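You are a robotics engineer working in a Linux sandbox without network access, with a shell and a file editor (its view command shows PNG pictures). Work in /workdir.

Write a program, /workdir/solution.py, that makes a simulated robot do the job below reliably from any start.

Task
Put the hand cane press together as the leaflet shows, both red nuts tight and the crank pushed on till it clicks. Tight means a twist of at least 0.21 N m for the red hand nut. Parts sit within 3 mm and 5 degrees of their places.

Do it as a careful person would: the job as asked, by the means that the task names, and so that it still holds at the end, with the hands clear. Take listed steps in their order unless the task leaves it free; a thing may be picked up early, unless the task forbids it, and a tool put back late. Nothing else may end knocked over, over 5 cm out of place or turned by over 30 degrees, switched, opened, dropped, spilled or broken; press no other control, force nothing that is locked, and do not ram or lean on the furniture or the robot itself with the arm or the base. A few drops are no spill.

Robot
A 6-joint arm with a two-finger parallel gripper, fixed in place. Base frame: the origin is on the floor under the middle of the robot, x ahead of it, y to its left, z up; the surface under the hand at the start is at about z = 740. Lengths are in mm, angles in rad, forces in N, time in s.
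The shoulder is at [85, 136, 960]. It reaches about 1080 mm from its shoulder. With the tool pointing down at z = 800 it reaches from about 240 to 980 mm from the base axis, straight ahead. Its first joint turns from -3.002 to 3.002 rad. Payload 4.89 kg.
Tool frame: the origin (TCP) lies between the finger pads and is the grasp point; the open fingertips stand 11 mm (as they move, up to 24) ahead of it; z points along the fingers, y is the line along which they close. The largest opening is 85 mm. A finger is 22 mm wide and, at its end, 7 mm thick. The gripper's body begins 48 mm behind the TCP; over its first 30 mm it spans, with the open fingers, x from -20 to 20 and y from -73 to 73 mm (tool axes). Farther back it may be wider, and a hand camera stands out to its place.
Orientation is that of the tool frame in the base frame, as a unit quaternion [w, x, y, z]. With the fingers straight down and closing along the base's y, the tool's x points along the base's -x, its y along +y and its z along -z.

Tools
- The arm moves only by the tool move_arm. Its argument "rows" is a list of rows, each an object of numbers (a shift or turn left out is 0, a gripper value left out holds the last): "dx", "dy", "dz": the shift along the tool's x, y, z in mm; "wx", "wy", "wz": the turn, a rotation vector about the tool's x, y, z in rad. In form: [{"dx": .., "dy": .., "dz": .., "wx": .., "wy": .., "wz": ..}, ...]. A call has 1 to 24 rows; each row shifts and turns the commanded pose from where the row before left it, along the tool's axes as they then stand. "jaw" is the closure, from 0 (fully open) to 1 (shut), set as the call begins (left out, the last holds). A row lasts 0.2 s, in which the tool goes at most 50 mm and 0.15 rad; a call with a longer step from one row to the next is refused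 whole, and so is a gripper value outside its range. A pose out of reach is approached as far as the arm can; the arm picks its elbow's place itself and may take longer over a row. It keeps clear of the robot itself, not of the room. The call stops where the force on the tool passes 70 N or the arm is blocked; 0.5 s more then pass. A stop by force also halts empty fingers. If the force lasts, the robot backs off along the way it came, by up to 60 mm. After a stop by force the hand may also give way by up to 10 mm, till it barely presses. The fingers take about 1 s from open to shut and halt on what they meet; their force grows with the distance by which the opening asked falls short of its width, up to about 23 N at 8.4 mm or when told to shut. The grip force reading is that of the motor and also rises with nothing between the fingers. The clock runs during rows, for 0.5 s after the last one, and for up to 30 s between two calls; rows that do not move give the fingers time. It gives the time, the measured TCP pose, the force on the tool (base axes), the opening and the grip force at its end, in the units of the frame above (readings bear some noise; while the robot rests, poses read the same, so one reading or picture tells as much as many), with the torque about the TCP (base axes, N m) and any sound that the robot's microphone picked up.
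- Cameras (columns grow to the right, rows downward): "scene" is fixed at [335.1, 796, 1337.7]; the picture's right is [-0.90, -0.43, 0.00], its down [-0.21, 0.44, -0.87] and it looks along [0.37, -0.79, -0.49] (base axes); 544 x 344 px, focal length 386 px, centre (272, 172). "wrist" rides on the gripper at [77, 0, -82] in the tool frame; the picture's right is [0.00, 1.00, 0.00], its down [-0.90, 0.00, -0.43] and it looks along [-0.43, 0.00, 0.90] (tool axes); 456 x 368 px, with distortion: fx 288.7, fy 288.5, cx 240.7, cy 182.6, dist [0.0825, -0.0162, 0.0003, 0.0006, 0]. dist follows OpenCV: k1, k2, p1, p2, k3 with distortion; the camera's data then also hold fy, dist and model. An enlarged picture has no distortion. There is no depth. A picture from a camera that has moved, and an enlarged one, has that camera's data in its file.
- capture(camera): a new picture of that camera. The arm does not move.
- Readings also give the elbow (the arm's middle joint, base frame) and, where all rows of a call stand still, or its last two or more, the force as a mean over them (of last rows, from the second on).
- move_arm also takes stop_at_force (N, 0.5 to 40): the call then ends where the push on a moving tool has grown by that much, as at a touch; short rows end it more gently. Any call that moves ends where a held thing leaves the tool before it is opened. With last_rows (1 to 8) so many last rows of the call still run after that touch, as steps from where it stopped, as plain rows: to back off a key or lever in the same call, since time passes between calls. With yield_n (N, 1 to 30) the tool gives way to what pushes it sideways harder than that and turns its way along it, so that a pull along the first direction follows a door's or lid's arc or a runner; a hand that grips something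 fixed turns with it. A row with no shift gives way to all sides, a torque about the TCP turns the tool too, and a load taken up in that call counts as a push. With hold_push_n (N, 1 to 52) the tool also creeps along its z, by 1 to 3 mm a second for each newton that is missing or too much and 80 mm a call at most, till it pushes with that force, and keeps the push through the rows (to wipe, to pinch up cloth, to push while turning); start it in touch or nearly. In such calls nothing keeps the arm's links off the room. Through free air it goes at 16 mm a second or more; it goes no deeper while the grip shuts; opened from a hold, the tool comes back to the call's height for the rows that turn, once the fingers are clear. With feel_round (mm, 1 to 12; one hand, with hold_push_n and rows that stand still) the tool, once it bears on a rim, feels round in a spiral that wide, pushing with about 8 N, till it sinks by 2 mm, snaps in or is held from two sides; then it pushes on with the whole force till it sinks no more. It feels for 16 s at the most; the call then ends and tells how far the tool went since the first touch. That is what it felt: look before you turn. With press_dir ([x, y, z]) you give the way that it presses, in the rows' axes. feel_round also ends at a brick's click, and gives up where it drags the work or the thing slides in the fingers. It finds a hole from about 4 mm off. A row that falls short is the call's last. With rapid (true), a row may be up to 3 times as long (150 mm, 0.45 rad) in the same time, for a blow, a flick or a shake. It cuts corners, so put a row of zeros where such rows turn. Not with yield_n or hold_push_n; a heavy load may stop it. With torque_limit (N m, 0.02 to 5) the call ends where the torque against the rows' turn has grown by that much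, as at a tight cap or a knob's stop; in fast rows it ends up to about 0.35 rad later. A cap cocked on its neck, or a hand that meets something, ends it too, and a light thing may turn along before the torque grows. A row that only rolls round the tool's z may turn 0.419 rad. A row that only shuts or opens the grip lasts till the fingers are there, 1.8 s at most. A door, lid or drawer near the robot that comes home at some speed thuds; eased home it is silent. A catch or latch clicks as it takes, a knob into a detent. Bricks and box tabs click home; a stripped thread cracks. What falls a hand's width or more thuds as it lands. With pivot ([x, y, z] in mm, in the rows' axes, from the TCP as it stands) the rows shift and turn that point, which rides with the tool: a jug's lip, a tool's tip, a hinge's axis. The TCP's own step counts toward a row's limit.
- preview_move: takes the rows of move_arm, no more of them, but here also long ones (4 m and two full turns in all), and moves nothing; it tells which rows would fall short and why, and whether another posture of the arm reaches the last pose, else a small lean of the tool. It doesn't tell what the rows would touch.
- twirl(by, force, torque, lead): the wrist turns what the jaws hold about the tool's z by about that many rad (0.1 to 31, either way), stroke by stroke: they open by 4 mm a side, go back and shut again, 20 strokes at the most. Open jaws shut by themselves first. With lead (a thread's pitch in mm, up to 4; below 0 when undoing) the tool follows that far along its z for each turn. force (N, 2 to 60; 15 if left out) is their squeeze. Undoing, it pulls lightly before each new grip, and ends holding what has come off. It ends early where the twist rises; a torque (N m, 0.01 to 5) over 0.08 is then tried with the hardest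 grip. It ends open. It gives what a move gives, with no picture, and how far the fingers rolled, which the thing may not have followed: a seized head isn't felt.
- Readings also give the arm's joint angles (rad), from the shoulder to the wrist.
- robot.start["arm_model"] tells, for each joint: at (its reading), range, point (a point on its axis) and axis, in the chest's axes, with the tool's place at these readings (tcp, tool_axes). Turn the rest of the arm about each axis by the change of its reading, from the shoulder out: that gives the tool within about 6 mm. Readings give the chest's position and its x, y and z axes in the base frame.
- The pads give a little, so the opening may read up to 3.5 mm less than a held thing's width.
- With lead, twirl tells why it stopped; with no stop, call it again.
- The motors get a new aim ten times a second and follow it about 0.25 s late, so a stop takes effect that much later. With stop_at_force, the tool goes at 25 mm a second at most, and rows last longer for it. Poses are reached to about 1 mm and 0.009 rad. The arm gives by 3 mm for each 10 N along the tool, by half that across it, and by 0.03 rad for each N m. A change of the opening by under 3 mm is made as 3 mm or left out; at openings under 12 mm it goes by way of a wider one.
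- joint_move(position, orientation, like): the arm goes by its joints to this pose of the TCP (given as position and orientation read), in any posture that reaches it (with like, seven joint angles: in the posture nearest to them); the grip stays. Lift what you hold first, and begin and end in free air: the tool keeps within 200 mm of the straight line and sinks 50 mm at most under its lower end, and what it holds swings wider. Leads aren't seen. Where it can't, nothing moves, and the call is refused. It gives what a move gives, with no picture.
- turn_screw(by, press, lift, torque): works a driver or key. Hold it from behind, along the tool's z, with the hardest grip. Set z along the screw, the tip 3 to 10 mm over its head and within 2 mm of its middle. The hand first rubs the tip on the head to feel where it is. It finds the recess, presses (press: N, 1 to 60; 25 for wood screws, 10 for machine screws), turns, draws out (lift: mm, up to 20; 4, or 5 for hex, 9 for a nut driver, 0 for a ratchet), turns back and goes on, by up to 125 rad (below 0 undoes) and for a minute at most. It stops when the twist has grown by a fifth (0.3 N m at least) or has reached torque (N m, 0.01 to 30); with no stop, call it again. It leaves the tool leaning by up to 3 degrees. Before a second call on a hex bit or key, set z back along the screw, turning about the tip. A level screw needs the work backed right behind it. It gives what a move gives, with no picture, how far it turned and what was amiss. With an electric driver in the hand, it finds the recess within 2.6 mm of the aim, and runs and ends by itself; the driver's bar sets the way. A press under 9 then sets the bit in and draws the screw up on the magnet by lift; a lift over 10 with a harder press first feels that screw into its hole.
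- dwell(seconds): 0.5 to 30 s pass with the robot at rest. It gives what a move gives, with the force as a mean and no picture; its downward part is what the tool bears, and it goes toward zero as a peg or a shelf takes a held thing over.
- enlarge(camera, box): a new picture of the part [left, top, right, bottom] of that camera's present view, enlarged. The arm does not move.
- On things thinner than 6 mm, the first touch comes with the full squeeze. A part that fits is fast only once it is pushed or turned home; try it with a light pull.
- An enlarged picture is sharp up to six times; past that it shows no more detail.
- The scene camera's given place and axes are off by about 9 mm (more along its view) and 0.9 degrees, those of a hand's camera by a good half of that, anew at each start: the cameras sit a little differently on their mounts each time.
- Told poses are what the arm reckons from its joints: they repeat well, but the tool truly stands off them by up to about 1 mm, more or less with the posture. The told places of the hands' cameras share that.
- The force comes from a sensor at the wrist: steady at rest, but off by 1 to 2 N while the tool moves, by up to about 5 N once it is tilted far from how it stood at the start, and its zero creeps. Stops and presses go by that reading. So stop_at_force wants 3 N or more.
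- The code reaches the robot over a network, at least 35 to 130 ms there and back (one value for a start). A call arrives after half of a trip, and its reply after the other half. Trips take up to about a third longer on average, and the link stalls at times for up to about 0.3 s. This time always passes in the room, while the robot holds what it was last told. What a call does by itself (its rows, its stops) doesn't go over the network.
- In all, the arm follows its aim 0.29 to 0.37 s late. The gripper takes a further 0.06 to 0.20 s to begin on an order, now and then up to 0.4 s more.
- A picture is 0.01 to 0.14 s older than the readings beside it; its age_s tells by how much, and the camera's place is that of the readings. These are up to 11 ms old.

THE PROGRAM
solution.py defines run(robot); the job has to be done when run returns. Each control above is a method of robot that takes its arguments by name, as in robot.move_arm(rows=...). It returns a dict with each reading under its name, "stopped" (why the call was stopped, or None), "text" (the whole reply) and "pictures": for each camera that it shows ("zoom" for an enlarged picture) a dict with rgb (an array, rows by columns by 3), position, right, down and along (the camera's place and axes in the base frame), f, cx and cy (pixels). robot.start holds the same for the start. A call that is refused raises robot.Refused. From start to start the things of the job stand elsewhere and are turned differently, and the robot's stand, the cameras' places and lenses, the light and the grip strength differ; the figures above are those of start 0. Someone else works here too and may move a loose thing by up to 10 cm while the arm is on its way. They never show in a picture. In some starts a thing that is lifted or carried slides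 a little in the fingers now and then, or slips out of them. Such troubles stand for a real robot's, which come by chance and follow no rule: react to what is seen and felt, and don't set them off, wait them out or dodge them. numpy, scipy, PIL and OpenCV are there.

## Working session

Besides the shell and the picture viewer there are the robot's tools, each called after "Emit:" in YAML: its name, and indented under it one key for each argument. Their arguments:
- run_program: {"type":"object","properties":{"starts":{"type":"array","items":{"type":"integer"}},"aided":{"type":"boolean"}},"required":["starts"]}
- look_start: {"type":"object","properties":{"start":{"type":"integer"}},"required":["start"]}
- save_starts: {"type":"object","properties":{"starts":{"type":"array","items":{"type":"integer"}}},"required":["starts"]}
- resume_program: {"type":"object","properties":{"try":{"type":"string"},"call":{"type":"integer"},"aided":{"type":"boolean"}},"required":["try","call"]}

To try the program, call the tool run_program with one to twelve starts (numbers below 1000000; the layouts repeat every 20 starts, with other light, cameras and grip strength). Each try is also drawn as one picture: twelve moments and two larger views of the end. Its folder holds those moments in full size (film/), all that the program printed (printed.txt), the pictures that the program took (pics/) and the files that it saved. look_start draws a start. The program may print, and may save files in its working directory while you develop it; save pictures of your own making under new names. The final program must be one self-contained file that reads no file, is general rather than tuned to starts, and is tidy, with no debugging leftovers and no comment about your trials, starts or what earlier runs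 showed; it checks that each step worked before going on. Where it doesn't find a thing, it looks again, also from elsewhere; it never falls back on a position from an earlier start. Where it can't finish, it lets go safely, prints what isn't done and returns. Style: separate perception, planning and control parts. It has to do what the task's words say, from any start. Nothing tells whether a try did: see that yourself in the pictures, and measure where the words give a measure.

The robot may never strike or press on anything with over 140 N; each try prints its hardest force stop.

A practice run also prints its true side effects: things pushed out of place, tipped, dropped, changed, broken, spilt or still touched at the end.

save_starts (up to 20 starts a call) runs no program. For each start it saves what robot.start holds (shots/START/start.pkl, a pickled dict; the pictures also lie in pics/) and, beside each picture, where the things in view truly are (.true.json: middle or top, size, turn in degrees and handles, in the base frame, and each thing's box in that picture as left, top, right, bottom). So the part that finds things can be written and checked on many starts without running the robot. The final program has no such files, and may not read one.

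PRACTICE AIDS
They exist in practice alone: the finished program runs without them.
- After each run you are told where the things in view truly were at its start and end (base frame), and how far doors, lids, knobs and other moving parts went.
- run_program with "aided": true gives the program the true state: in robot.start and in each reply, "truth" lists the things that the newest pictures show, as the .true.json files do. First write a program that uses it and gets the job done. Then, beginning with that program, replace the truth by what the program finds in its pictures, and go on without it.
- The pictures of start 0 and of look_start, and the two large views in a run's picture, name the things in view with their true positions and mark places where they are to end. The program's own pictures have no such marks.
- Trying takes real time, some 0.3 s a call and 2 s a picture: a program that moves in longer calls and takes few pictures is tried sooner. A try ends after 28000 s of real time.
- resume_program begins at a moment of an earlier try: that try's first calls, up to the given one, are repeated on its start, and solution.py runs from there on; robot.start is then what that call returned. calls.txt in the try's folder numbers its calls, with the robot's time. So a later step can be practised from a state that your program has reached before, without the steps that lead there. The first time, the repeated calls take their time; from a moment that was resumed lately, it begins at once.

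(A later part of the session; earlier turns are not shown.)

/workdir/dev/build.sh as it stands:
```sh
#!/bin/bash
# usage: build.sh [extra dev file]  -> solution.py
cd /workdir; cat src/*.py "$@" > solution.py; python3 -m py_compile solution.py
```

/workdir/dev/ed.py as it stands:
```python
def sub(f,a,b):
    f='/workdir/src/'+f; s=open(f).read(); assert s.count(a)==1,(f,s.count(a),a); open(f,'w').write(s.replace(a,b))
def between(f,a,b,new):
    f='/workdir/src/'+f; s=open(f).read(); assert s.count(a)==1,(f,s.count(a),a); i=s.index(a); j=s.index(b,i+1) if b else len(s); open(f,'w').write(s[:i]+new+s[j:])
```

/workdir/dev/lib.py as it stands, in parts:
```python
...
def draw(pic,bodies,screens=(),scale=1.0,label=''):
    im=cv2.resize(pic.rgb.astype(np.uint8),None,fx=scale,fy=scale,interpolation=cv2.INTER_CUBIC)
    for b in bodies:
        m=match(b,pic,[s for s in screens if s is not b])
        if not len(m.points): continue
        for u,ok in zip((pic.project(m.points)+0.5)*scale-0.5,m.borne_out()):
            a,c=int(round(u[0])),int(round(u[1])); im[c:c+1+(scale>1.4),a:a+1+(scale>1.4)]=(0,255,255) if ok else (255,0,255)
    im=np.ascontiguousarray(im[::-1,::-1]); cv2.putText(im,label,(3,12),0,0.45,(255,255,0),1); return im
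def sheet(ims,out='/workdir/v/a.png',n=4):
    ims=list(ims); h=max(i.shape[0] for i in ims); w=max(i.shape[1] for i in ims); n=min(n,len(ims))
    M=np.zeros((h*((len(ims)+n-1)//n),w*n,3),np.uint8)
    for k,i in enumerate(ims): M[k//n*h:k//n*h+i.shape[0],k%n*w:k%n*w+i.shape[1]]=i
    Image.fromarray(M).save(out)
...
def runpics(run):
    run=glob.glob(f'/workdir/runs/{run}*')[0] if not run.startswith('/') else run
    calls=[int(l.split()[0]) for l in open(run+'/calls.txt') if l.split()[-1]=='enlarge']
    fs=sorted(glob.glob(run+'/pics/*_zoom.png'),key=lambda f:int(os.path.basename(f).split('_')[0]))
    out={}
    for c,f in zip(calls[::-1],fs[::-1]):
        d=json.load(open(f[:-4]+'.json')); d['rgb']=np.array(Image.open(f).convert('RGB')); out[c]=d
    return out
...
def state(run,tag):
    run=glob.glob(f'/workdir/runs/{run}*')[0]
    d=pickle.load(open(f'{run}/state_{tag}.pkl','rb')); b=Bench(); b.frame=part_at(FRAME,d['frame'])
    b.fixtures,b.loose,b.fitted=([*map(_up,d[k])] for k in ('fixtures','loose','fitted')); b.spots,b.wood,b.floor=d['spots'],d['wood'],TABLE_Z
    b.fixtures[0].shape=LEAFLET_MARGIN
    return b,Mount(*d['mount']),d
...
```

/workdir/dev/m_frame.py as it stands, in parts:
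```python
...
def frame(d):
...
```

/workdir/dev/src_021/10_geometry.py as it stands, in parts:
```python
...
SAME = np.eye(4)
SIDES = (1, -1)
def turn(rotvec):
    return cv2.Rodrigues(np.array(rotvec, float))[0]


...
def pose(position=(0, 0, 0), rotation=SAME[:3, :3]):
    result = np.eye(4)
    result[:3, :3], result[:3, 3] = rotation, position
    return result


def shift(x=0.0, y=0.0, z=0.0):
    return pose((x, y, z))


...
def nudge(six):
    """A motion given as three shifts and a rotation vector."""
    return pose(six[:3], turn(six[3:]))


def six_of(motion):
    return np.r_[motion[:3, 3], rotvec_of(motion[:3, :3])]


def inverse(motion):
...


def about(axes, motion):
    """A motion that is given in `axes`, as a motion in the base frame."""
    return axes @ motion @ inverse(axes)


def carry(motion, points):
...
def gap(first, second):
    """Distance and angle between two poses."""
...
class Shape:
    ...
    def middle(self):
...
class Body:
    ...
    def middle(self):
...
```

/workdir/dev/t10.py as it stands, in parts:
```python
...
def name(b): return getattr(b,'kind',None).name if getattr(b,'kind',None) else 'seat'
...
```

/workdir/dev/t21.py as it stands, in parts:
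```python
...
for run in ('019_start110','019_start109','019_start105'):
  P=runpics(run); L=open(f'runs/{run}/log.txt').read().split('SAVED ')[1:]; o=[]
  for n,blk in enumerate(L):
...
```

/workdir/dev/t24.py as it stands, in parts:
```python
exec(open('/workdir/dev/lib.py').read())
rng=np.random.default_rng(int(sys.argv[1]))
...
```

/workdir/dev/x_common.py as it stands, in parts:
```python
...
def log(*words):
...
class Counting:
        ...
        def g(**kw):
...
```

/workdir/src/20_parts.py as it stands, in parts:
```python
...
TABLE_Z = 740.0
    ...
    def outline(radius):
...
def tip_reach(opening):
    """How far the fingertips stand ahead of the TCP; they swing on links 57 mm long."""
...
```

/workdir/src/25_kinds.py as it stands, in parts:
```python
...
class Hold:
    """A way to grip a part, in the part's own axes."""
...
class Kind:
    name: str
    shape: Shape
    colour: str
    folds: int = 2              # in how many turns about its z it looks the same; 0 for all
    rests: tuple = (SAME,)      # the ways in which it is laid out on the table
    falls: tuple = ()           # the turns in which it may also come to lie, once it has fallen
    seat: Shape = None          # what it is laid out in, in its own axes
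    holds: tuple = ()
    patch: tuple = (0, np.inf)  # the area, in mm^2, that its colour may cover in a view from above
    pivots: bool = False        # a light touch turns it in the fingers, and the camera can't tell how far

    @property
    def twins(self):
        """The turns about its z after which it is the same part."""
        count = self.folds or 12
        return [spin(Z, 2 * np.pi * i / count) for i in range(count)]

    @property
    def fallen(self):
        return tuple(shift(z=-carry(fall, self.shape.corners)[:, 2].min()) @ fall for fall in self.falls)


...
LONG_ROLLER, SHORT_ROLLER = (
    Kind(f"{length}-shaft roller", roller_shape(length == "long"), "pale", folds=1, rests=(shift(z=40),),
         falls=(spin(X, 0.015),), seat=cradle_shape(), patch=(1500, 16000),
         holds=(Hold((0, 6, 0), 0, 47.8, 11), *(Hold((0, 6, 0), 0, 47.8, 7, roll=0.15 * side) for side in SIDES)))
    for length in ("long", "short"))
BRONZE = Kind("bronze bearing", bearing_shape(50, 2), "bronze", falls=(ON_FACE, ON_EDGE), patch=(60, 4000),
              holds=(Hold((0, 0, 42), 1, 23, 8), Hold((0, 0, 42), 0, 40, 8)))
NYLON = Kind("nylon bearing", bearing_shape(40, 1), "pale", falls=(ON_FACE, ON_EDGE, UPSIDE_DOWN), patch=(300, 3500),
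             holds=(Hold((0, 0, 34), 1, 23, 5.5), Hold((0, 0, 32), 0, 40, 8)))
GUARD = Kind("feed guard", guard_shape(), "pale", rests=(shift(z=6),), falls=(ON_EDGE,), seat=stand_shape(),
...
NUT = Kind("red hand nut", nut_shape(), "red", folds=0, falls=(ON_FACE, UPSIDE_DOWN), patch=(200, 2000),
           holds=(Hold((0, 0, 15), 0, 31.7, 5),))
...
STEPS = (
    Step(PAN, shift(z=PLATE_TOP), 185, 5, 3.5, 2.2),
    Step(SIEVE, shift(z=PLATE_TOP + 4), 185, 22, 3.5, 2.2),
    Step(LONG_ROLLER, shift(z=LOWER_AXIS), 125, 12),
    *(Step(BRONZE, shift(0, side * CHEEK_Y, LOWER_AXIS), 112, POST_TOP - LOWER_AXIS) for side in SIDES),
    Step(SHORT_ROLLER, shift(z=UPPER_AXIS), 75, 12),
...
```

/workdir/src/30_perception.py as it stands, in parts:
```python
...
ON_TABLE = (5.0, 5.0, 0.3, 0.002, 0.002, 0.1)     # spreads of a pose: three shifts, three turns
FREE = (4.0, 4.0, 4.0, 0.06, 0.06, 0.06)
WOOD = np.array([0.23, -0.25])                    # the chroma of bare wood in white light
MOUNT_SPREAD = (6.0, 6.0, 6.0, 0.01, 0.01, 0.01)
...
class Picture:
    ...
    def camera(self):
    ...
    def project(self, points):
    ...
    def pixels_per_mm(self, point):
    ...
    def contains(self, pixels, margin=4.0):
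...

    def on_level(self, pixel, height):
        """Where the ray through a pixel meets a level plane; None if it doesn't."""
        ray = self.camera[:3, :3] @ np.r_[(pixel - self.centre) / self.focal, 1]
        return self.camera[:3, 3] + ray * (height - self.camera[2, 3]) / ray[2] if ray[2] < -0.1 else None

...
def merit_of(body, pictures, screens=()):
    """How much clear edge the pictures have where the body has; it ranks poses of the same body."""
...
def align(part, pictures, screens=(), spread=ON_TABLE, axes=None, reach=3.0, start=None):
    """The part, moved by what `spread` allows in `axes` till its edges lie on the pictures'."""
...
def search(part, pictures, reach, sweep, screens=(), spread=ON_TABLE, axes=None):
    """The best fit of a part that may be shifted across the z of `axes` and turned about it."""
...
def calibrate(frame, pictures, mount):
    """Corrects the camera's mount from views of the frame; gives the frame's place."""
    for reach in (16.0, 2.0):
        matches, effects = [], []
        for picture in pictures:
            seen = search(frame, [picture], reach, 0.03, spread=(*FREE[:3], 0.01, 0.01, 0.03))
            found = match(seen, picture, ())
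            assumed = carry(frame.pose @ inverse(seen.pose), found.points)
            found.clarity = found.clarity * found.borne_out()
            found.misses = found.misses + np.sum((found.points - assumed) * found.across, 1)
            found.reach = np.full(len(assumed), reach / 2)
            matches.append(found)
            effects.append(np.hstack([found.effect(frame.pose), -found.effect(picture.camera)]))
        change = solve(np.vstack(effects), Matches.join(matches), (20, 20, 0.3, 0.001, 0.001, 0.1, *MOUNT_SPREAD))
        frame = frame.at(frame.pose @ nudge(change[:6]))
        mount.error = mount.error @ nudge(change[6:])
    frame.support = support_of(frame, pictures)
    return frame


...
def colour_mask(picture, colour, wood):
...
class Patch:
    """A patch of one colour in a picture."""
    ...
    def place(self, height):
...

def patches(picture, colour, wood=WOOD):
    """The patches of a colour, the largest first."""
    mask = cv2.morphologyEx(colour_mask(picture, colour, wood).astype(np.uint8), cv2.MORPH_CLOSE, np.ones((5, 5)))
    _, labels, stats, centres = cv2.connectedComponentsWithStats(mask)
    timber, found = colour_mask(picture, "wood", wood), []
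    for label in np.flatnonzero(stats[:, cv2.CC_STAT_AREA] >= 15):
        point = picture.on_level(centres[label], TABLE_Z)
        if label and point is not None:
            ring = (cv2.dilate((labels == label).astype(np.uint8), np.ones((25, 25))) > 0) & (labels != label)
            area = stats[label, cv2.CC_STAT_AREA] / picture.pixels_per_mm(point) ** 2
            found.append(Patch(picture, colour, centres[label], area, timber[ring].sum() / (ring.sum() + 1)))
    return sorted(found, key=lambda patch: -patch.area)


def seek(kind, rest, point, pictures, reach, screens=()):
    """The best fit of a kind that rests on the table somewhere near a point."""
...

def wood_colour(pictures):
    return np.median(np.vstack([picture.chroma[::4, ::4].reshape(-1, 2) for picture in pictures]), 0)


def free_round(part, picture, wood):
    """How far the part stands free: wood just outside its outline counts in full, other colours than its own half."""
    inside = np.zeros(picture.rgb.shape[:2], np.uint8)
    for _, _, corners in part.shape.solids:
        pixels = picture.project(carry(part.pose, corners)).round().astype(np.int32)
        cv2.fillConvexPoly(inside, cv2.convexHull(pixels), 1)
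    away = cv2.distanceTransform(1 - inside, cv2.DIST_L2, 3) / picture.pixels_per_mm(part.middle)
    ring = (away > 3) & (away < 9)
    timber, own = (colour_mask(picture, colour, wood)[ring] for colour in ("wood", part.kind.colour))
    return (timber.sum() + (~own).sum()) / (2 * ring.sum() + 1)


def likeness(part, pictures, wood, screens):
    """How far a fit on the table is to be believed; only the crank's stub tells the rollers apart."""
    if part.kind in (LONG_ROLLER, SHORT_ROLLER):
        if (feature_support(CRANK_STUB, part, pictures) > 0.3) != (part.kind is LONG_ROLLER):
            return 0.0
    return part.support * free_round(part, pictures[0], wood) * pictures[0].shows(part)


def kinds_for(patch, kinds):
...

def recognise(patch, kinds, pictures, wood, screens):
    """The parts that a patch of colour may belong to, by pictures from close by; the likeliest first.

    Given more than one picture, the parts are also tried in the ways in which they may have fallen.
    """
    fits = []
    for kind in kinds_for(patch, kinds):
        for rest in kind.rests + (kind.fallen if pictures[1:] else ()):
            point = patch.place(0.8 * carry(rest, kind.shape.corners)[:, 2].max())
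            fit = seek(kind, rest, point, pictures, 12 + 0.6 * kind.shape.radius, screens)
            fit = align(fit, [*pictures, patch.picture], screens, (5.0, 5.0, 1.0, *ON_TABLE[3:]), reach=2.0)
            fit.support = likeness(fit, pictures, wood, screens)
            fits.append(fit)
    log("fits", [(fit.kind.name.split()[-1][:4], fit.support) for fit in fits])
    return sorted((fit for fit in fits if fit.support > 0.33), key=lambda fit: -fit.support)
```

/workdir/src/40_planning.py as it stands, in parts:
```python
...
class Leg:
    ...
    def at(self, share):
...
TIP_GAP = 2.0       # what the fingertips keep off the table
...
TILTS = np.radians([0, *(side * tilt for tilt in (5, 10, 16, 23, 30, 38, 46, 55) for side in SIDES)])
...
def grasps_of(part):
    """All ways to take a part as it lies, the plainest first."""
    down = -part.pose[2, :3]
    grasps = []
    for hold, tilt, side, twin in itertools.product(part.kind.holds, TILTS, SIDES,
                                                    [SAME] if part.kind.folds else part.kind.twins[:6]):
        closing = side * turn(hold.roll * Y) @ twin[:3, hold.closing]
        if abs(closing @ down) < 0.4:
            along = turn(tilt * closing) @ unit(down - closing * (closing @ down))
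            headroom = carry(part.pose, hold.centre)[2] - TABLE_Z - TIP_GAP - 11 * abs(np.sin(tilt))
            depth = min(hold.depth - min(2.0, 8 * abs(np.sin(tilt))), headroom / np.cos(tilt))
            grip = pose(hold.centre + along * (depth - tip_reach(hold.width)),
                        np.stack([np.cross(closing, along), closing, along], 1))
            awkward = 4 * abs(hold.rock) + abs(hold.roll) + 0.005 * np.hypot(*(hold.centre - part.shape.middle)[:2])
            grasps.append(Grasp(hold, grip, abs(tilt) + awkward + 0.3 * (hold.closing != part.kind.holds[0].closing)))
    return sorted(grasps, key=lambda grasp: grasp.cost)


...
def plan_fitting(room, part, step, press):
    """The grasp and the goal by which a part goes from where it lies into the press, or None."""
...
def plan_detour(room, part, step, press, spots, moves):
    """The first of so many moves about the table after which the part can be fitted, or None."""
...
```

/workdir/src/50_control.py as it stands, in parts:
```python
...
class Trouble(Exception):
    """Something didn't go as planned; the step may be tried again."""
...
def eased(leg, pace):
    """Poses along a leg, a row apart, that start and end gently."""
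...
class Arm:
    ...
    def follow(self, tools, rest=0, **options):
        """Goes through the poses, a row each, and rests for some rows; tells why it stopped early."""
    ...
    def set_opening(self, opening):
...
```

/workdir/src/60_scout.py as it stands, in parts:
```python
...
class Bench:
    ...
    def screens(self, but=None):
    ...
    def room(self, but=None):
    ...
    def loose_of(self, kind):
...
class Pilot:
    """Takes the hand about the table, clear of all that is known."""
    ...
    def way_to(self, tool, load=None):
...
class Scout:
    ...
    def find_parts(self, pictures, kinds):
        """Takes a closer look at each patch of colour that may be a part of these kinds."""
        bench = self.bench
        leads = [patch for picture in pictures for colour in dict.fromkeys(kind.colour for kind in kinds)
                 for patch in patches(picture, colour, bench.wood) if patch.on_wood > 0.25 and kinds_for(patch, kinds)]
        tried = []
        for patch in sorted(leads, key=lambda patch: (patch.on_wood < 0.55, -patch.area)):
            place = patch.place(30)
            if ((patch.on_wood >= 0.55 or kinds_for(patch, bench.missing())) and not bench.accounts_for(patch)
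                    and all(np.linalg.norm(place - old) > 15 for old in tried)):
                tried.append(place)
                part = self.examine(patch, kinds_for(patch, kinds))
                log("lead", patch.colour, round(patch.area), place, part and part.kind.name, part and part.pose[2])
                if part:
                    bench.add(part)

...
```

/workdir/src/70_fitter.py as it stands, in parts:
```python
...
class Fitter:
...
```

```bash
cd /workdir && for f in runs/0{18,19,20,21}_*/log.txt; do grep -H -B4 -A0 " LOST" $f | grep -E "lifted|load |LOST|left the tool|grasp " | sed -E 's/runs\///; s/\/log.txt//; s/Hold\(.*\)//; s/: the held.*//' | cut -c1-120; done
```

```text
020_start116-109 lifted [1.3 0.1 -1.8] (0.03 0.15 -0.01)
020_start116-110 load 0.79 [-0.3 -0.7 -0.1 | -0.2 -0.1 -0.4]
020_start116-111 STOP stopped in row 6
020_start116-111 TROUBLE a move was stopped in row 6
020_start116:112 LOST juice sieve [818.1 434.7 909.1]
020_start126-222 lifted [-0.9 -0.3 -5.6] (0.04 -0.11 -0.02)
020_start126-223 load 0.84 [-0.6 0.1 -0.1 | 0.0 -0.2 0.0]
020_start126-224 STOP stopped in row 5
020_start126-224 TROUBLE a move was stopped in row 5
020_start126:225 LOST short-shaft roller [741.4 262.0 892.8]
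020_start126-453 STOP stopped in row 7
020_start126-453 TROUBLE a move was stopped in row 7
020_start126:454 LOST hand crank [922.2 -151.1 804.3]
021_start118-426 STOP stopped in row 6
021_start118-426 TROUBLE a move was stopped in row 6
021_start118:427 LOST hand crank [635.6 -54.6 803.5]
021_start128-108 lifted [0.2 -0.2 -0.6] (0.01 0.03 0.01)
021_start128-109 load 0.80 [0.3 0.2 -0.0 | 0.2 -0.1 0.2]
021_start128-110 STOP stopped in row 7
021_start128-110 TROUBLE a move was stopped in row 7
021_start128:111 LOST juice sieve [874.8 274.6 954.0]
021_start128-178 lifted [0.3 -0.5 -2.8] (0.09 0.06 -0.01)
021_start128-179 load 0.77 [-0.0 -0.0 -0.4 | 0.3 -0.2 0.2]
021_start128-180 STOP stopped in row 6
021_start128-180 TROUBLE a move was stopped in row 6
021_start128:181 LOST bronze bearing [584.2 16.9 951.9]
021_start135-331 load 0.70 [-0.7 -0.3 -0.5 | -0.8 -0.1 0.2]
021_start135-332 STOP stopped in row 19
021_start135-332 TROUBLE a move was stopped in row 19
021_start135:333 LOST top bridge [783.0 -98.3 1019.7]
```

```bash
cd /workdir && cat > dev/t27.py <<'E'
exec(open('/workdir/dev/lib.py').read())
ims=[]
for run,pt,after in (('025_start100',(722,293,802),455),('025_start102',(709,276,791),530),('025_start109',(791,361,764),490),('025_start104',(710,-1,753),140),('025_start104',(627,-212,755),520),('025_start113',(699,112,762),135),('025_start116',(639,-391,756),180),('025_start116',(870,11,752),135)):
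    b,m,d=state(run,0); P=runpics(run); best=None
    for c in sorted(P):
        if c<after or c>after+75: continue
        p=Picture(P[c],m,85); u=p.project(np.array(pt,float))
        if p.contains(u,50) and (best is None or p.pixels_per_mm(np.array(pt))>best[0]): best=p.pixels_per_mm(np.array(pt)),p,u,c
    if best is None: print('none',run); continue
    z,p,u,c=best; h=int(min(140,110*z)); im=cv2.getRectSubPix(p.rgb.astype(np.uint8),(2*h,2*h),tuple(map(float,u))); im=cv2.resize(im,(280,280),interpolation=cv2.INTER_CUBIC)
    cv2.putText(im,f'{run[-3:]} c{c}',(3,12),0,0.45,(255,255,0),1); ims.append(im)
sheet(ims)
E
python3 dev/t27.py
```

```text
(no output)
```

View /workdir/v/a.png

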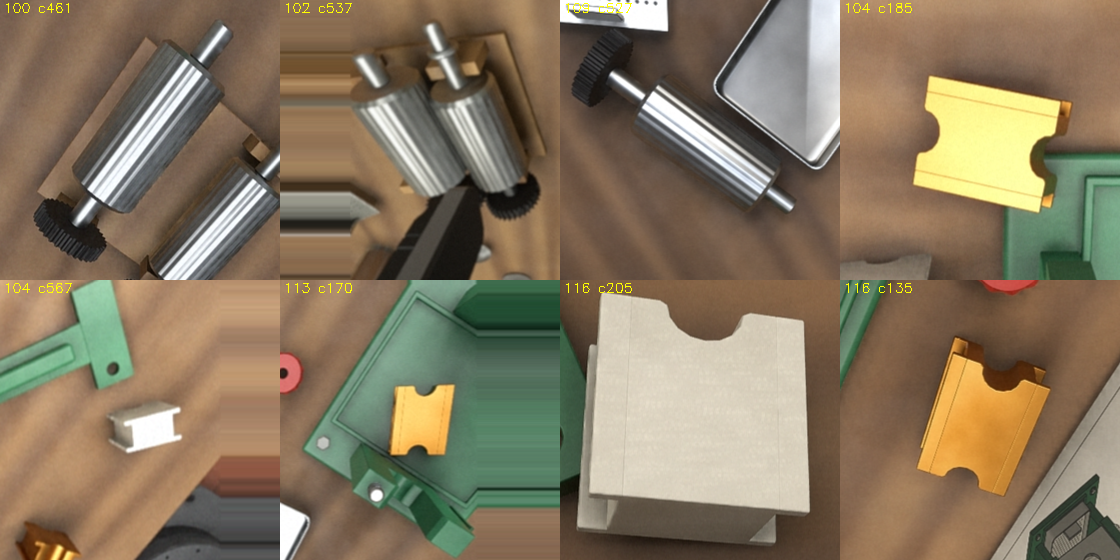

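```bash
cd /workdir && for s in 100:440:520 102:510:600 109:470:560 104:125:210 104:515:560 116:170:190 113:120:200; do IFS=: read a b c <<< "$s"; echo "-- $a"; awk -v b=$b -v c=$c '$1>=b && $1<=c' runs/025_start$a/log.txt | grep -E "fits|lead|dropped" | cut -c1-130 | head -8; done
```

```text
-- 100
454 fits ((roll 0.30) (roll 0.21))
454 lead pale 6645 [716.4 294.5 770.0] None None
468 fits ((roll 0.15) (roll 0.22))
468 lead pale 6551 [715.1 300.3 770.0] None None
479 fits ((roll 0.09) (roll 0.08))
479 lead pale 2954 [531.1 182.5 770.0] None None
490 fits ((roll 0.09) (roll 0.11))
490 lead pale 2019 [693.5 510.6 770.0] None None
-- 102
511 dropped from [752.8 281.4 952.8]
531 fits ((roll 0.08) (roll 0.06))
531 lead pale 2102 [743.2 510.5 770.0] None None
541 fits ((roll 0.09) (roll 0.10))
541 lead pale 4880 [562.4 176.0 770.0] None None
575 fits ((roll 0.10) (roll 0.10))
575 lead pale 2474 [510.2 -303.5 770.0] None None
595 fits ((roll 0.09) (roll 0.10))
-- 109
472 dropped from [625.6 286.9 923.8]
489 fits ((roll 0.16) (roll 0.11))
489 lead pale 2392 [434.4 254.3 770.0] None None
503 fits ((roll 0.11) (roll 0.10))
503 lead pale 3915 [428.3 190.0 770.0] None None
517 fits ((roll 0.12) (roll 0.10))
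517 lead pale 6645 [430.6 229.9 770.0] None None
535 fits ((roll 0.21) (roll 0.24))
-- 104
125 dropped from [699.3 -11.4 923.3]
142 fits ((bear 0.08) (bear 0.29) (bear 0.14))
142 lead bronze 1213 [708.0 -4.7 770.0] None None
156 fits ((bear 0.07) (bear 0.29) (bear 0.11))
156 lead bronze 2020 [709.6 2.8 770.0] None None
170 fits ((bear 0.07) (bear 0.27) (bear 0.11))
170 lead bronze 2215 [710.9 4.7 770.0] None None
192 fits ((bear 0.07) (bear 0.24) (bear 0.10))
-- 104
529 fits ((bear 0.18) (bear 0.37) (bear 0.18) (bear 0.15))
529 lead pale 2182 [772.5 -113.3 770.0] nylon bearing [0.0 1.0 -0.0 754.1]
546 fits ((bear 0.18) (bear 0.34) (bear 0.13) (bear 0.14))
546 lead pale 2018 [772.8 -111.8 770.0] nylon bearing [-0.0 1.0 0.0 753.7]
-- 116
183 fits ((bear 0.12) (bear 0.35) (bear 0.18) (bear 0.12))
183 lead pale 2109 [635.6 -391.1 770.0] nylon bearing [-0.0 1.0 0.0 753.2]
-- 113
121 dropped from [655.7 102.1 917.0]
```

```bash
cd /workdir && cat > /tmp/e2.py <<'E'
exec(open('/workdir/dev/ed.py').read())
V='30_perception.py'
between(V,'def recognise(',None,'''def propped(part, pictures, screens):
    """The best fit of a part that lies like this one in the first picture, but on top of something or leaning on it."""
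    ray = pictures[0].camera[:3, 3] - part.middle
    leans = [(0, 0, 0), *(0.25 * turn(angle * Z) @ X for angle in np.arange(6) * np.pi / 3)]
    starts = [part.at(about(pose(part.middle), pose(ray * up / ray[2], turn(lean))) @ part.pose)
              for up in np.arange(0, 2.2 * (part.middle[2] - TABLE_Z), 7) for lean in leans]
    fits = [align(start, pictures, screens, PROPPED, reach=5.0) for start in starts]
    return align(max(fits, key=lambda fit: merit_of(fit, pictures, screens)), pictures, screens, PROPPED)


def recognise(patch, kinds, pictures, wood, screens):
    """The parts that a patch of colour may belong to, by pictures from close by; the likeliest first.

    Given more than one picture, the parts are also tried in the ways in which they may have fallen.
    """
    fits = []
    for kind in kinds_for(patch, kinds):
        for rest in kind.rests + (kind.fallen if pictures[1:] else ()):
            point, reach = patch.place(0.8 * carry(rest, kind.shape.corners)[:, 2].max()), 12 + 0.6 * kind.shape.radius
            fit = seek(kind, rest, point, pictures, reach, screens)
            fit = align(fit, [*pictures, patch.picture], screens, (5.0, 5.0, 1.0, *ON_TABLE[3:]), reach=2.0)
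            if pictures[1:]:
                other = propped(seek(kind, rest, point, pictures[:1], reach, screens), pictures, screens)
                if other.support > max(0.45, 1.2 * fit.support):
                    fit = other
            fit.support = likeness(fit, pictures, wood, screens)
            fits.append(fit)
    log("fits", [(fit.kind.name.split()[-1][:4], fit.support) for fit in fits])
    return sorted((fit for fit in fits if fit.support > 0.33), key=lambda fit: -fit.support)
''')
sub(V,'''FREE = (4.0, 4.0, 4.0, 0.06, 0.06, 0.06)
''','''PROPPED = (6.0, 6.0, 6.0, 0.15, 0.15, 0.15)
''')
sub(V,'spread=(*FREE[:3], 0.01, 0.01, 0.03)','spread=(4.0, 4.0, 4.0, 0.01, 0.01, 0.03)')
E
python3 /tmp/e2.py; grep -n "FREE\b" src/*.py; cat > dev/t28.py <<'E'
exec(open('/workdir/dev/lib.py').read())
from multiprocessing import Pool
K={'roll':SHORT_ROLLER,'bronze':BRONZE,'nylon':NYLON,'nut':NUT}
def case(a):
    run,c,k=a; kind=K[k]; b,m,d=state(run,0); P=runpics(run); cs=[x for x in sorted(P) if x<=c][-3:]; pics=[Picture(P[x],m,85) for x in cs]
    line=[l for l in open(f'/workdir/runs/{run}/log.txt') if l.startswith(f'{c} lead')][0]; pt=np.array(list(map(float,re.search(r'\[(.*?)\]',line)[1].split())))
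    scr=[x for x in b.screens() if x.kind is not kind]; t=time.time(); o=[]; best=None
    for rest in kind.rests+kind.fallen:
        reach=12+0.6*kind.shape.radius
        f=seek(kind,rest,pt,pics,reach,scr); g=propped(seek(kind,rest,pt,pics[:1],reach,scr),pics,scr)
        o.append(f'{f.support:.2f}/{g.support:.2f}')
        if best is None or g.support>best.support: best=g
    print(run[-3:],c,k,o,best.middle.round(0),best.pose[2,:3],f'free {free_round(best,pics[0],b.wood):.2f} {time.time()-t:.0f}s',flush=True)
    return draw(pics[1],[best],scr,0.7,f'{run[-3:]} {c}')
cases=eval(sys.argv[1]); sheet(Pool(4).map(case,[(f'025_start{s}',c,k) for s,c,k in cases]))
E
nproc; OMP_NUM_THREADS=1 python3 dev/t28.py "[(100,454,'roll'),(100,468,'roll'),(104,142,'bronze'),(104,529,'nylon'),(116,183,'nylon'),(100,479,'roll'),(109,535,'roll'),(109,517,'roll')]"
```

```text
2
100 468 roll ['0.30/0.25', '0.22/0.33'] [672. 288. 763.] [ 0.02 -0.07  1.  ] free 0.81 50s
100 454 roll ['0.26/0.71', '0.28/0.28'] [722. 294. 803.] [-0.26  0.    0.97] free 1.00 50s
104 142 bronze ['0.14/0.25', '0.33/0.61', '0.17/0.27'] [710.   4. 760.] [ 0.11  0.95 -0.28] free 0.89 80s
104 529 nylon ['0.22/0.21', '0.30/0.63', '0.25/0.30', '0.20/0.18'] [ 772. -113.  757.] [-0.07  0.98  0.17] free 0.86 92s
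100 479 roll ['0.16/0.15', '0.16/0.26'] [515. 234. 748.] [-0.01 -0.11  0.99] free 0.68 48s
109 535 roll ['0.39/0.34', '0.35/0.35'] [879. 338. 764.] [-0.01 -0.02  1.  ] free 0.75 39s
116 183 nylon ['0.14/0.30', '0.31/0.63', '0.17/0.29', '0.13/0.22'] [ 638. -389.  756.] [-0.26  0.97 -0.  ] free 0.92 76s
109 517 roll ['0.16/0.14', '0.13/0.22'] [383. 201. 761.] [ 0.27 -0.05  0.96] free 0.62 34s
```

View /workdir/v/a.png

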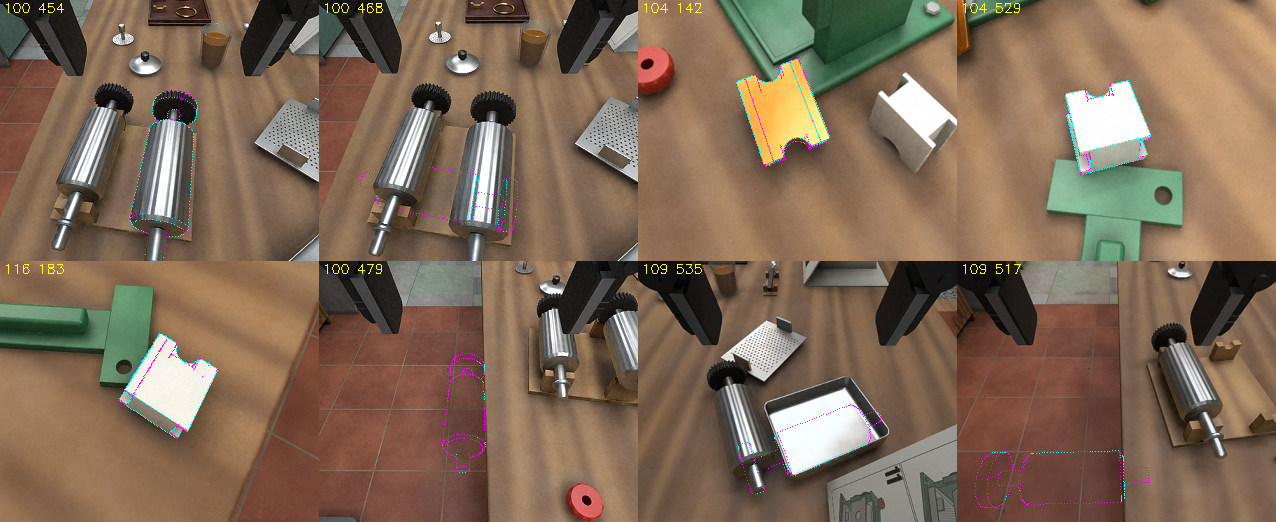

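```bash
cd /workdir && cat > /tmp/e3.py <<'E'
exec(open('/workdir/dev/ed.py').read())
V='30_perception.py'; P='40_planning.py'; K='25_kinds.py'; S='60_scout.py'
between(V,'def propped(',None,'''def seek_propped(patch, ways, pictures, screens):
    """The best fit of a part that lies on top of something or leans on it; the first picture is from above."""
    raised_ways = [(kind, shift(z=share * carry(rest, kind.shape.middle)[2]) @ rest)
                   for kind, rest in ways for share in (0.0, 0.6)]
    part = max((seek_at(patch, *way, pictures[:1], screens) for way in raised_ways), key=lambda fit: fit.support)
    if part.support < 0.3:
        return part.at(part.pose)
    ray = pictures[0].camera[:3, 3] - part.middle
    leans = [(0, 0, 0), *(0.25 * turn(angle * Z) @ X for angle in np.arange(4) * np.pi / 2)]
    starts = [part.at(about(pose(part.middle), pose(ray * up / ray[2], turn(lean))) @ part.pose)
              for up in np.linspace(-0.4, 1.0, 5) * min(30, part.middle[2] - TABLE_Z) for lean in leans]
    fits = [align(start, pictures, screens, PROPPED, reach=5.0) for start in starts]
    return align(max(fits, key=lambda fit: merit_of(fit, pictures, screens)), pictures, screens, PROPPED)


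def recognise(patch, kinds, pictures, wood, screens):
    """The parts that a patch of colour may belong to, by pictures from close by; the likeliest first.

    Given more than one picture, the parts are also tried in the ways in which they may have fallen.
    """
    ways = [(kind, rest) for kind in kinds for rest in kind.rests + (kind.fallen if pictures[1:] else ())]
    fits = [align(seek_at(patch, *way, pictures, screens), [*pictures, patch.picture], screens,
                  (5.0, 5.0, 1.0, *ON_TABLE[3:]), reach=2.0) for way in ways]
    if pictures[1:] and max(fit.support for fit in fits) < 0.55:
        fits += [fit for fit in [seek_propped(patch, ways, pictures, screens)] if fit.support > 0.45]
    for fit in fits:
        fit.support = likeness(fit, pictures, wood, screens)
    log("fits", [(fit.kind.name.split()[-1][:4], fit.support) for fit in fits])
    return sorted((fit for fit in fits if fit.support > 0.33), key=lambda fit: -fit.support)
''')
sub(V,'''        return part.at(part.pose)
''','''        return part
''')
sub(V,'''def wood_colour(''','''def seek_at(patch, kind, rest, pictures, screens):
    point = patch.place(0.8 * carry(rest, kind.shape.corners)[:, 2].max())
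    return seek(kind, rest, point, pictures, 12 + 0.6 * kind.shape.radius, screens)


def wood_colour(''')
sub(V,'''    inside = np.zeros(picture.rgb.shape[:2], np.uint8)
    for _, _, corners in part.shape.solids:
        pixels = picture.project(carry(part.pose, corners)).round().astype(np.int32)
        cv2.fillConvexPoly(inside, cv2.convexHull(pixels), 1)
    away = cv2.distanceTransform(1 - inside, cv2.DIST_L2, 3) / picture.pixels_per_mm(part.middle)
''','''    away = picture.distances_from(part)
''')
sub(V,'''    def on_level(self''','''    def distances_from(self, body):
        """For each pixel, how many mm it lies outside the body's outline."""
        outside = np.ones(self.rgb.shape[:2], np.uint8)
        for _, _, corners in body.shape.solids:
            pixels = self.project(carry(body.pose, corners)).round().astype(np.int32)
            cv2.fillConvexPoly(outside, cv2.convexHull(pixels), 0)
        return cv2.distanceTransform(outside, cv2.DIST_L2, 3) / self.pixels_per_mm(body.middle)

    def on_level(self''')
sub(V,'''def patches(picture, colour, wood=WOOD):
    """The patches of a colour, the largest first."""
    mask = cv2.morphologyEx(colour_mask(picture, colour, wood).astype(np.uint8), cv2.MORPH_CLOSE, np.ones((5, 5)))
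''','''def patches(picture, colour, wood=WOOD, known=()):
    """The patches of a colour beside the known bodies, the largest first."""
    mask = cv2.morphologyEx(colour_mask(picture, colour, wood).astype(np.uint8), cv2.MORPH_CLOSE, np.ones((5, 5)))
    for body in filter(picture.shows, known):
        mask[picture.distances_from(body) < 3] = 0
''')
sub(S,'''                 for patch in patches(picture, colour, bench.wood) if patch.on_wood > 0.25 and kinds_for(patch, kinds)]''','''                 for patch in patches(picture, colour, bench.wood, bench.loose)
                 if patch.on_wood > 0.25 and kinds_for(patch, kinds)]''')
sub(P,'''            headroom = carry(part.pose, hold.centre)[2] - TABLE_Z - TIP_GAP - 11 * abs(np.sin(tilt))
            depth = min(hold.depth - min(2.0, 8 * abs(np.sin(tilt))), headroom / np.cos(tilt))
            grip = pose(hold.centre + along * (depth - tip_reach(hold.width)),
                        np.stack([np.cross(closing, along), closing, along], 1))
''','''            tips = hold.centre + along * (hold.depth - min(2.0, 8 * abs(np.sin(tilt))))
            tips -= down * max(0.0, TABLE_Z + TIP_GAP + 11 * abs(np.sin(tilt)) - carry(part.pose, tips)[2])
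            grip = pose(tips - along * tip_reach(hold.width), np.stack([np.cross(closing, along), closing, along], 1))
''')
sub(K,'''holds=(Hold((0, 0, 42), 1, 23, 8), Hold((0, 0, 42), 0, 40, 8)))''','''holds=(Hold((0, 0, 42), 1, 23, 8), Hold((0, 0, 42), 0, 40, 8)),
              spare_holds=(Hold((0, 0, 25), 0, 40, 6), Hold((0, 0, 8), 0, 40, 6), Hold((0, 0, 25), 2, 50, 6)))''')
sub(K,'''Hold((0, 0, 32), 0, 40, 8)))''','''Hold((0, 0, 32), 0, 40, 8)),
             spare_holds=(Hold((0, 0, 20), 0, 40, 6), Hold((0, 0, 8), 0, 40, 6), Hold((0, 0, 20), 2, 40, 6)))''')
sub(K,'''    holds: tuple = ()
''','''    holds: tuple = ()
    spare_holds: tuple = ()     # further holds, for moving it about the table once it has fallen
''')
sub(P,'''    for hold, tilt, side, twin in itertools.product(part.kind.holds, TILTS, SIDES,
                                                    [SAME] if part.kind.folds else part.kind.twins[:6]):
''','''    holds = part.kind.holds + (() if part.upright else part.kind.spare_holds)
    for hold, tilt, side, twin in itertools.product(holds, TILTS, SIDES, [SAME] if part.kind.folds else part.kind.twins[:6]):
''')
E
python3 /tmp/e3.py; cat > dev/t28.py <<'E'
exec(open('/workdir/dev/lib.py').read())
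K={'roll':(SHORT_ROLLER,5),'bronze':(BRONZE,3),'nylon':(NYLON,6),'nut':(NUT,10)}
for s,c,k in eval(sys.argv[1]):
    run=f'025_start{s}'; kind,tag=K[k]; b,m,d=state(run,0); P=runpics(run); cs=[x for x in sorted(P) if x<=c][-3:]; pics=[Picture(P[x],m,85) for x in cs]
    line=[l for l in open(f'/workdir/runs/{run}/log.txt') if l.startswith(f'{c} lead')][0]; pt=np.array(list(map(float,re.search(r'\[(.*?)\]',line)[1].split())))
    b.loose.remove(min(b.loose_of(kind),key=lambda p:np.linalg.norm(p.middle-pt))); t=time.time()
    fits=recognise(Patch(pics[0],kind.colour,pics[0].project(pt),1000,1),[kind],pics,b.wood,b.screens())
    print(s,c,k,[(round(f.support,2),f.middle.round(0),f.pose[2,:3]) for f in fits[:1]],f'{time.time()-t:.0f}s',end=' ')
    if fits:
        part=fits[0]; room=b.room(); st=STEPS[tag]; t=time.time(); res=''
        for n in range(5):
            if plan_fitting(room,part,st,b.frame.pose): res+='F'; break
            pl=next(filter(None,(plan_detour(room,part,st,b.frame.pose,b.spots,mv) for mv in (1,2,3))),None)
            if not pl: res+='X'; break
            res+=f'({pl[0].hold.centre[2]},{pl[0].hold.closing},{pl[0].cost:.1f})'; part.pose=pl[1]
        print(res,f'{time.time()-t:.0f}s',end='')
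    print(flush=True)
E
OMP_NUM_THREADS=1 python3 dev/t28.py "[(100,454,'roll'),(100,468,'roll'),(104,142,'bronze'),(104,529,'nylon'),(116,183,'nylon'),(116,135,'bronze'),(100,479,'roll'),(109,535,'roll'),(109,517,'roll')]"
```

```text
100 454 roll [(np.float64(0.72), array([722., 294., 803.]), array([-0.06,  0.  ,  1.  ]))] 8s F 0s
100 468 roll [(np.float64(0.71), array([722., 294., 802.]), array([-0.42,  0.  ,  0.91]))] 8s F 0s
104 142 bronze [(np.float64(0.55), array([710.,   4., 760.]), array([ 0.11,  0.95, -0.28]))] 16s (25,0,1.3)F 1s
104 529 nylon [(np.float64(0.54), array([ 772., -113.,  757.]), array([-0.07,  0.98,  0.17]))] 17s (20,0,1.1)F 1s
116 183 nylon [(np.float64(0.59), array([ 638., -389.,  756.]), array([-0.26,  0.97, -0.  ]))] 15s (20,0,0.7)F 0s
116 135 bronze [(np.float64(0.69), array([871.,  12., 750.]), array([ 0.,  1., -0.]))] 6s X 2s
100 479 roll [] 4s 
109 535 roll [] 7s 
109 517 roll [] 4s 
```

```bash
cd /workdir && cat > /tmp/e4.py <<'E'
exec(open('/workdir/dev/ed.py').read())
V='30_perception.py'
sub(V,'''    leans = [(0, 0, 0), *(0.25 * turn(angle * Z) @ X for angle in np.arange(4) * np.pi / 2)]
''','''    leans = [(0, 0, 0), *(0.25 * side * axis for axis in part.pose[:3, :3].T for side in SIDES if abs(axis[2]) < 0.5)]
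''')
sub(V,'''    return align(max(fits, key=lambda fit: merit_of(fit, pictures, screens)), pictures, screens, PROPPED)
''','''    best = max(fits, key=lambda fit: merit_of(fit, pictures, screens) * (1 - 0.3 * gap(fit.pose, part.pose)[1]))
    return align(best, pictures, screens, PROPPED)
''')
E
python3 /tmp/e4.py; OMP_NUM_THREADS=1 python3 dev/t28.py "[(100,454,'roll'),(100,468,'roll'),(104,142,'bronze'),(104,529,'nylon'),(116,183,'nylon')]"
cat > dev/x_f.py <<'E'


_travel = Pilot.travel; _insert = Fitter.insert; _plan = {}
def insert(self, step, goal):
    n = len(self.bench.fitted)
    if 'rng' not in _plan:
        _plan['rng'] = np.random.default_rng(int(abs(self.bench.frame.middle[1]) * 1000)); _plan['todo'] = {i for i in range(13) if _plan['rng'].random() < SHARE[i]}
    _plan['now'] = n in _plan['todo']; _plan['todo'].discard(n); _plan['w'] = self.grasp.hold.width
    _insert(self, step, goal)
def travel(self, tool, load=None):
    if not (load and _plan.pop('now', False)): return _travel(self, tool, load)
    arm, rng = self.arm, _plan['rng']; corners = self.way_to(tool, load)
    tools = [t for leg in map(Leg, (arm.tool, *corners), corners) for t in eased(leg, 40)]
    i = rng.integers(1, 5) if rng.random() < 0.75 else rng.integers(1, max(2, len(tools) - 4))
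    arm.follow(tools[:i]); a = arm.tool
    arm.follow([a @ nudge(six_of(inverse(a) @ t) * 0.4) for t in tools[i:i + 2]], jaw=float(1 - (_plan['w'] + 4) / 85))
    log('DROP', load.kind.name, i, len(tools), (arm.tool @ load.pose)[:3, 3]); arm.set_opening(0)
    raise Trouble('dropped on purpose')
Fitter.insert = insert; Pilot.travel = travel
SHARE = [0.5, 0.3, 0.4, 0.2, 0.2, 0.4, 0.2, 0.2, 0.6, 0.6, 0.3, 0.3, 0.6]
E
dev/build.sh dev/x_common.py dev/x_f.py
```

```text
100 454 roll [(np.float64(0.71), array([722., 294., 803.]), array([-0.05,  0.  ,  1.  ]))] 7s F 0s
100 468 roll [(np.float64(0.7), array([722., 294., 802.]), array([-0.04,  0.  ,  1.  ]))] 7s F 0s
104 142 bronze [(np.float64(0.55), array([710.,   4., 760.]), array([ 0.11,  0.95, -0.28]))] 15s (25,0,1.3)F 1s
104 529 nylon [(np.float64(0.54), array([ 772., -113.,  757.]), array([-0.07,  0.98,  0.17]))] 16s (20,0,1.1)F 1s
116 183 nylon [(np.float64(0.59), array([ 638., -389.,  756.]), array([-0.26,  0.97, -0.  ]))] 14s (20,0,0.7)F 0s
```

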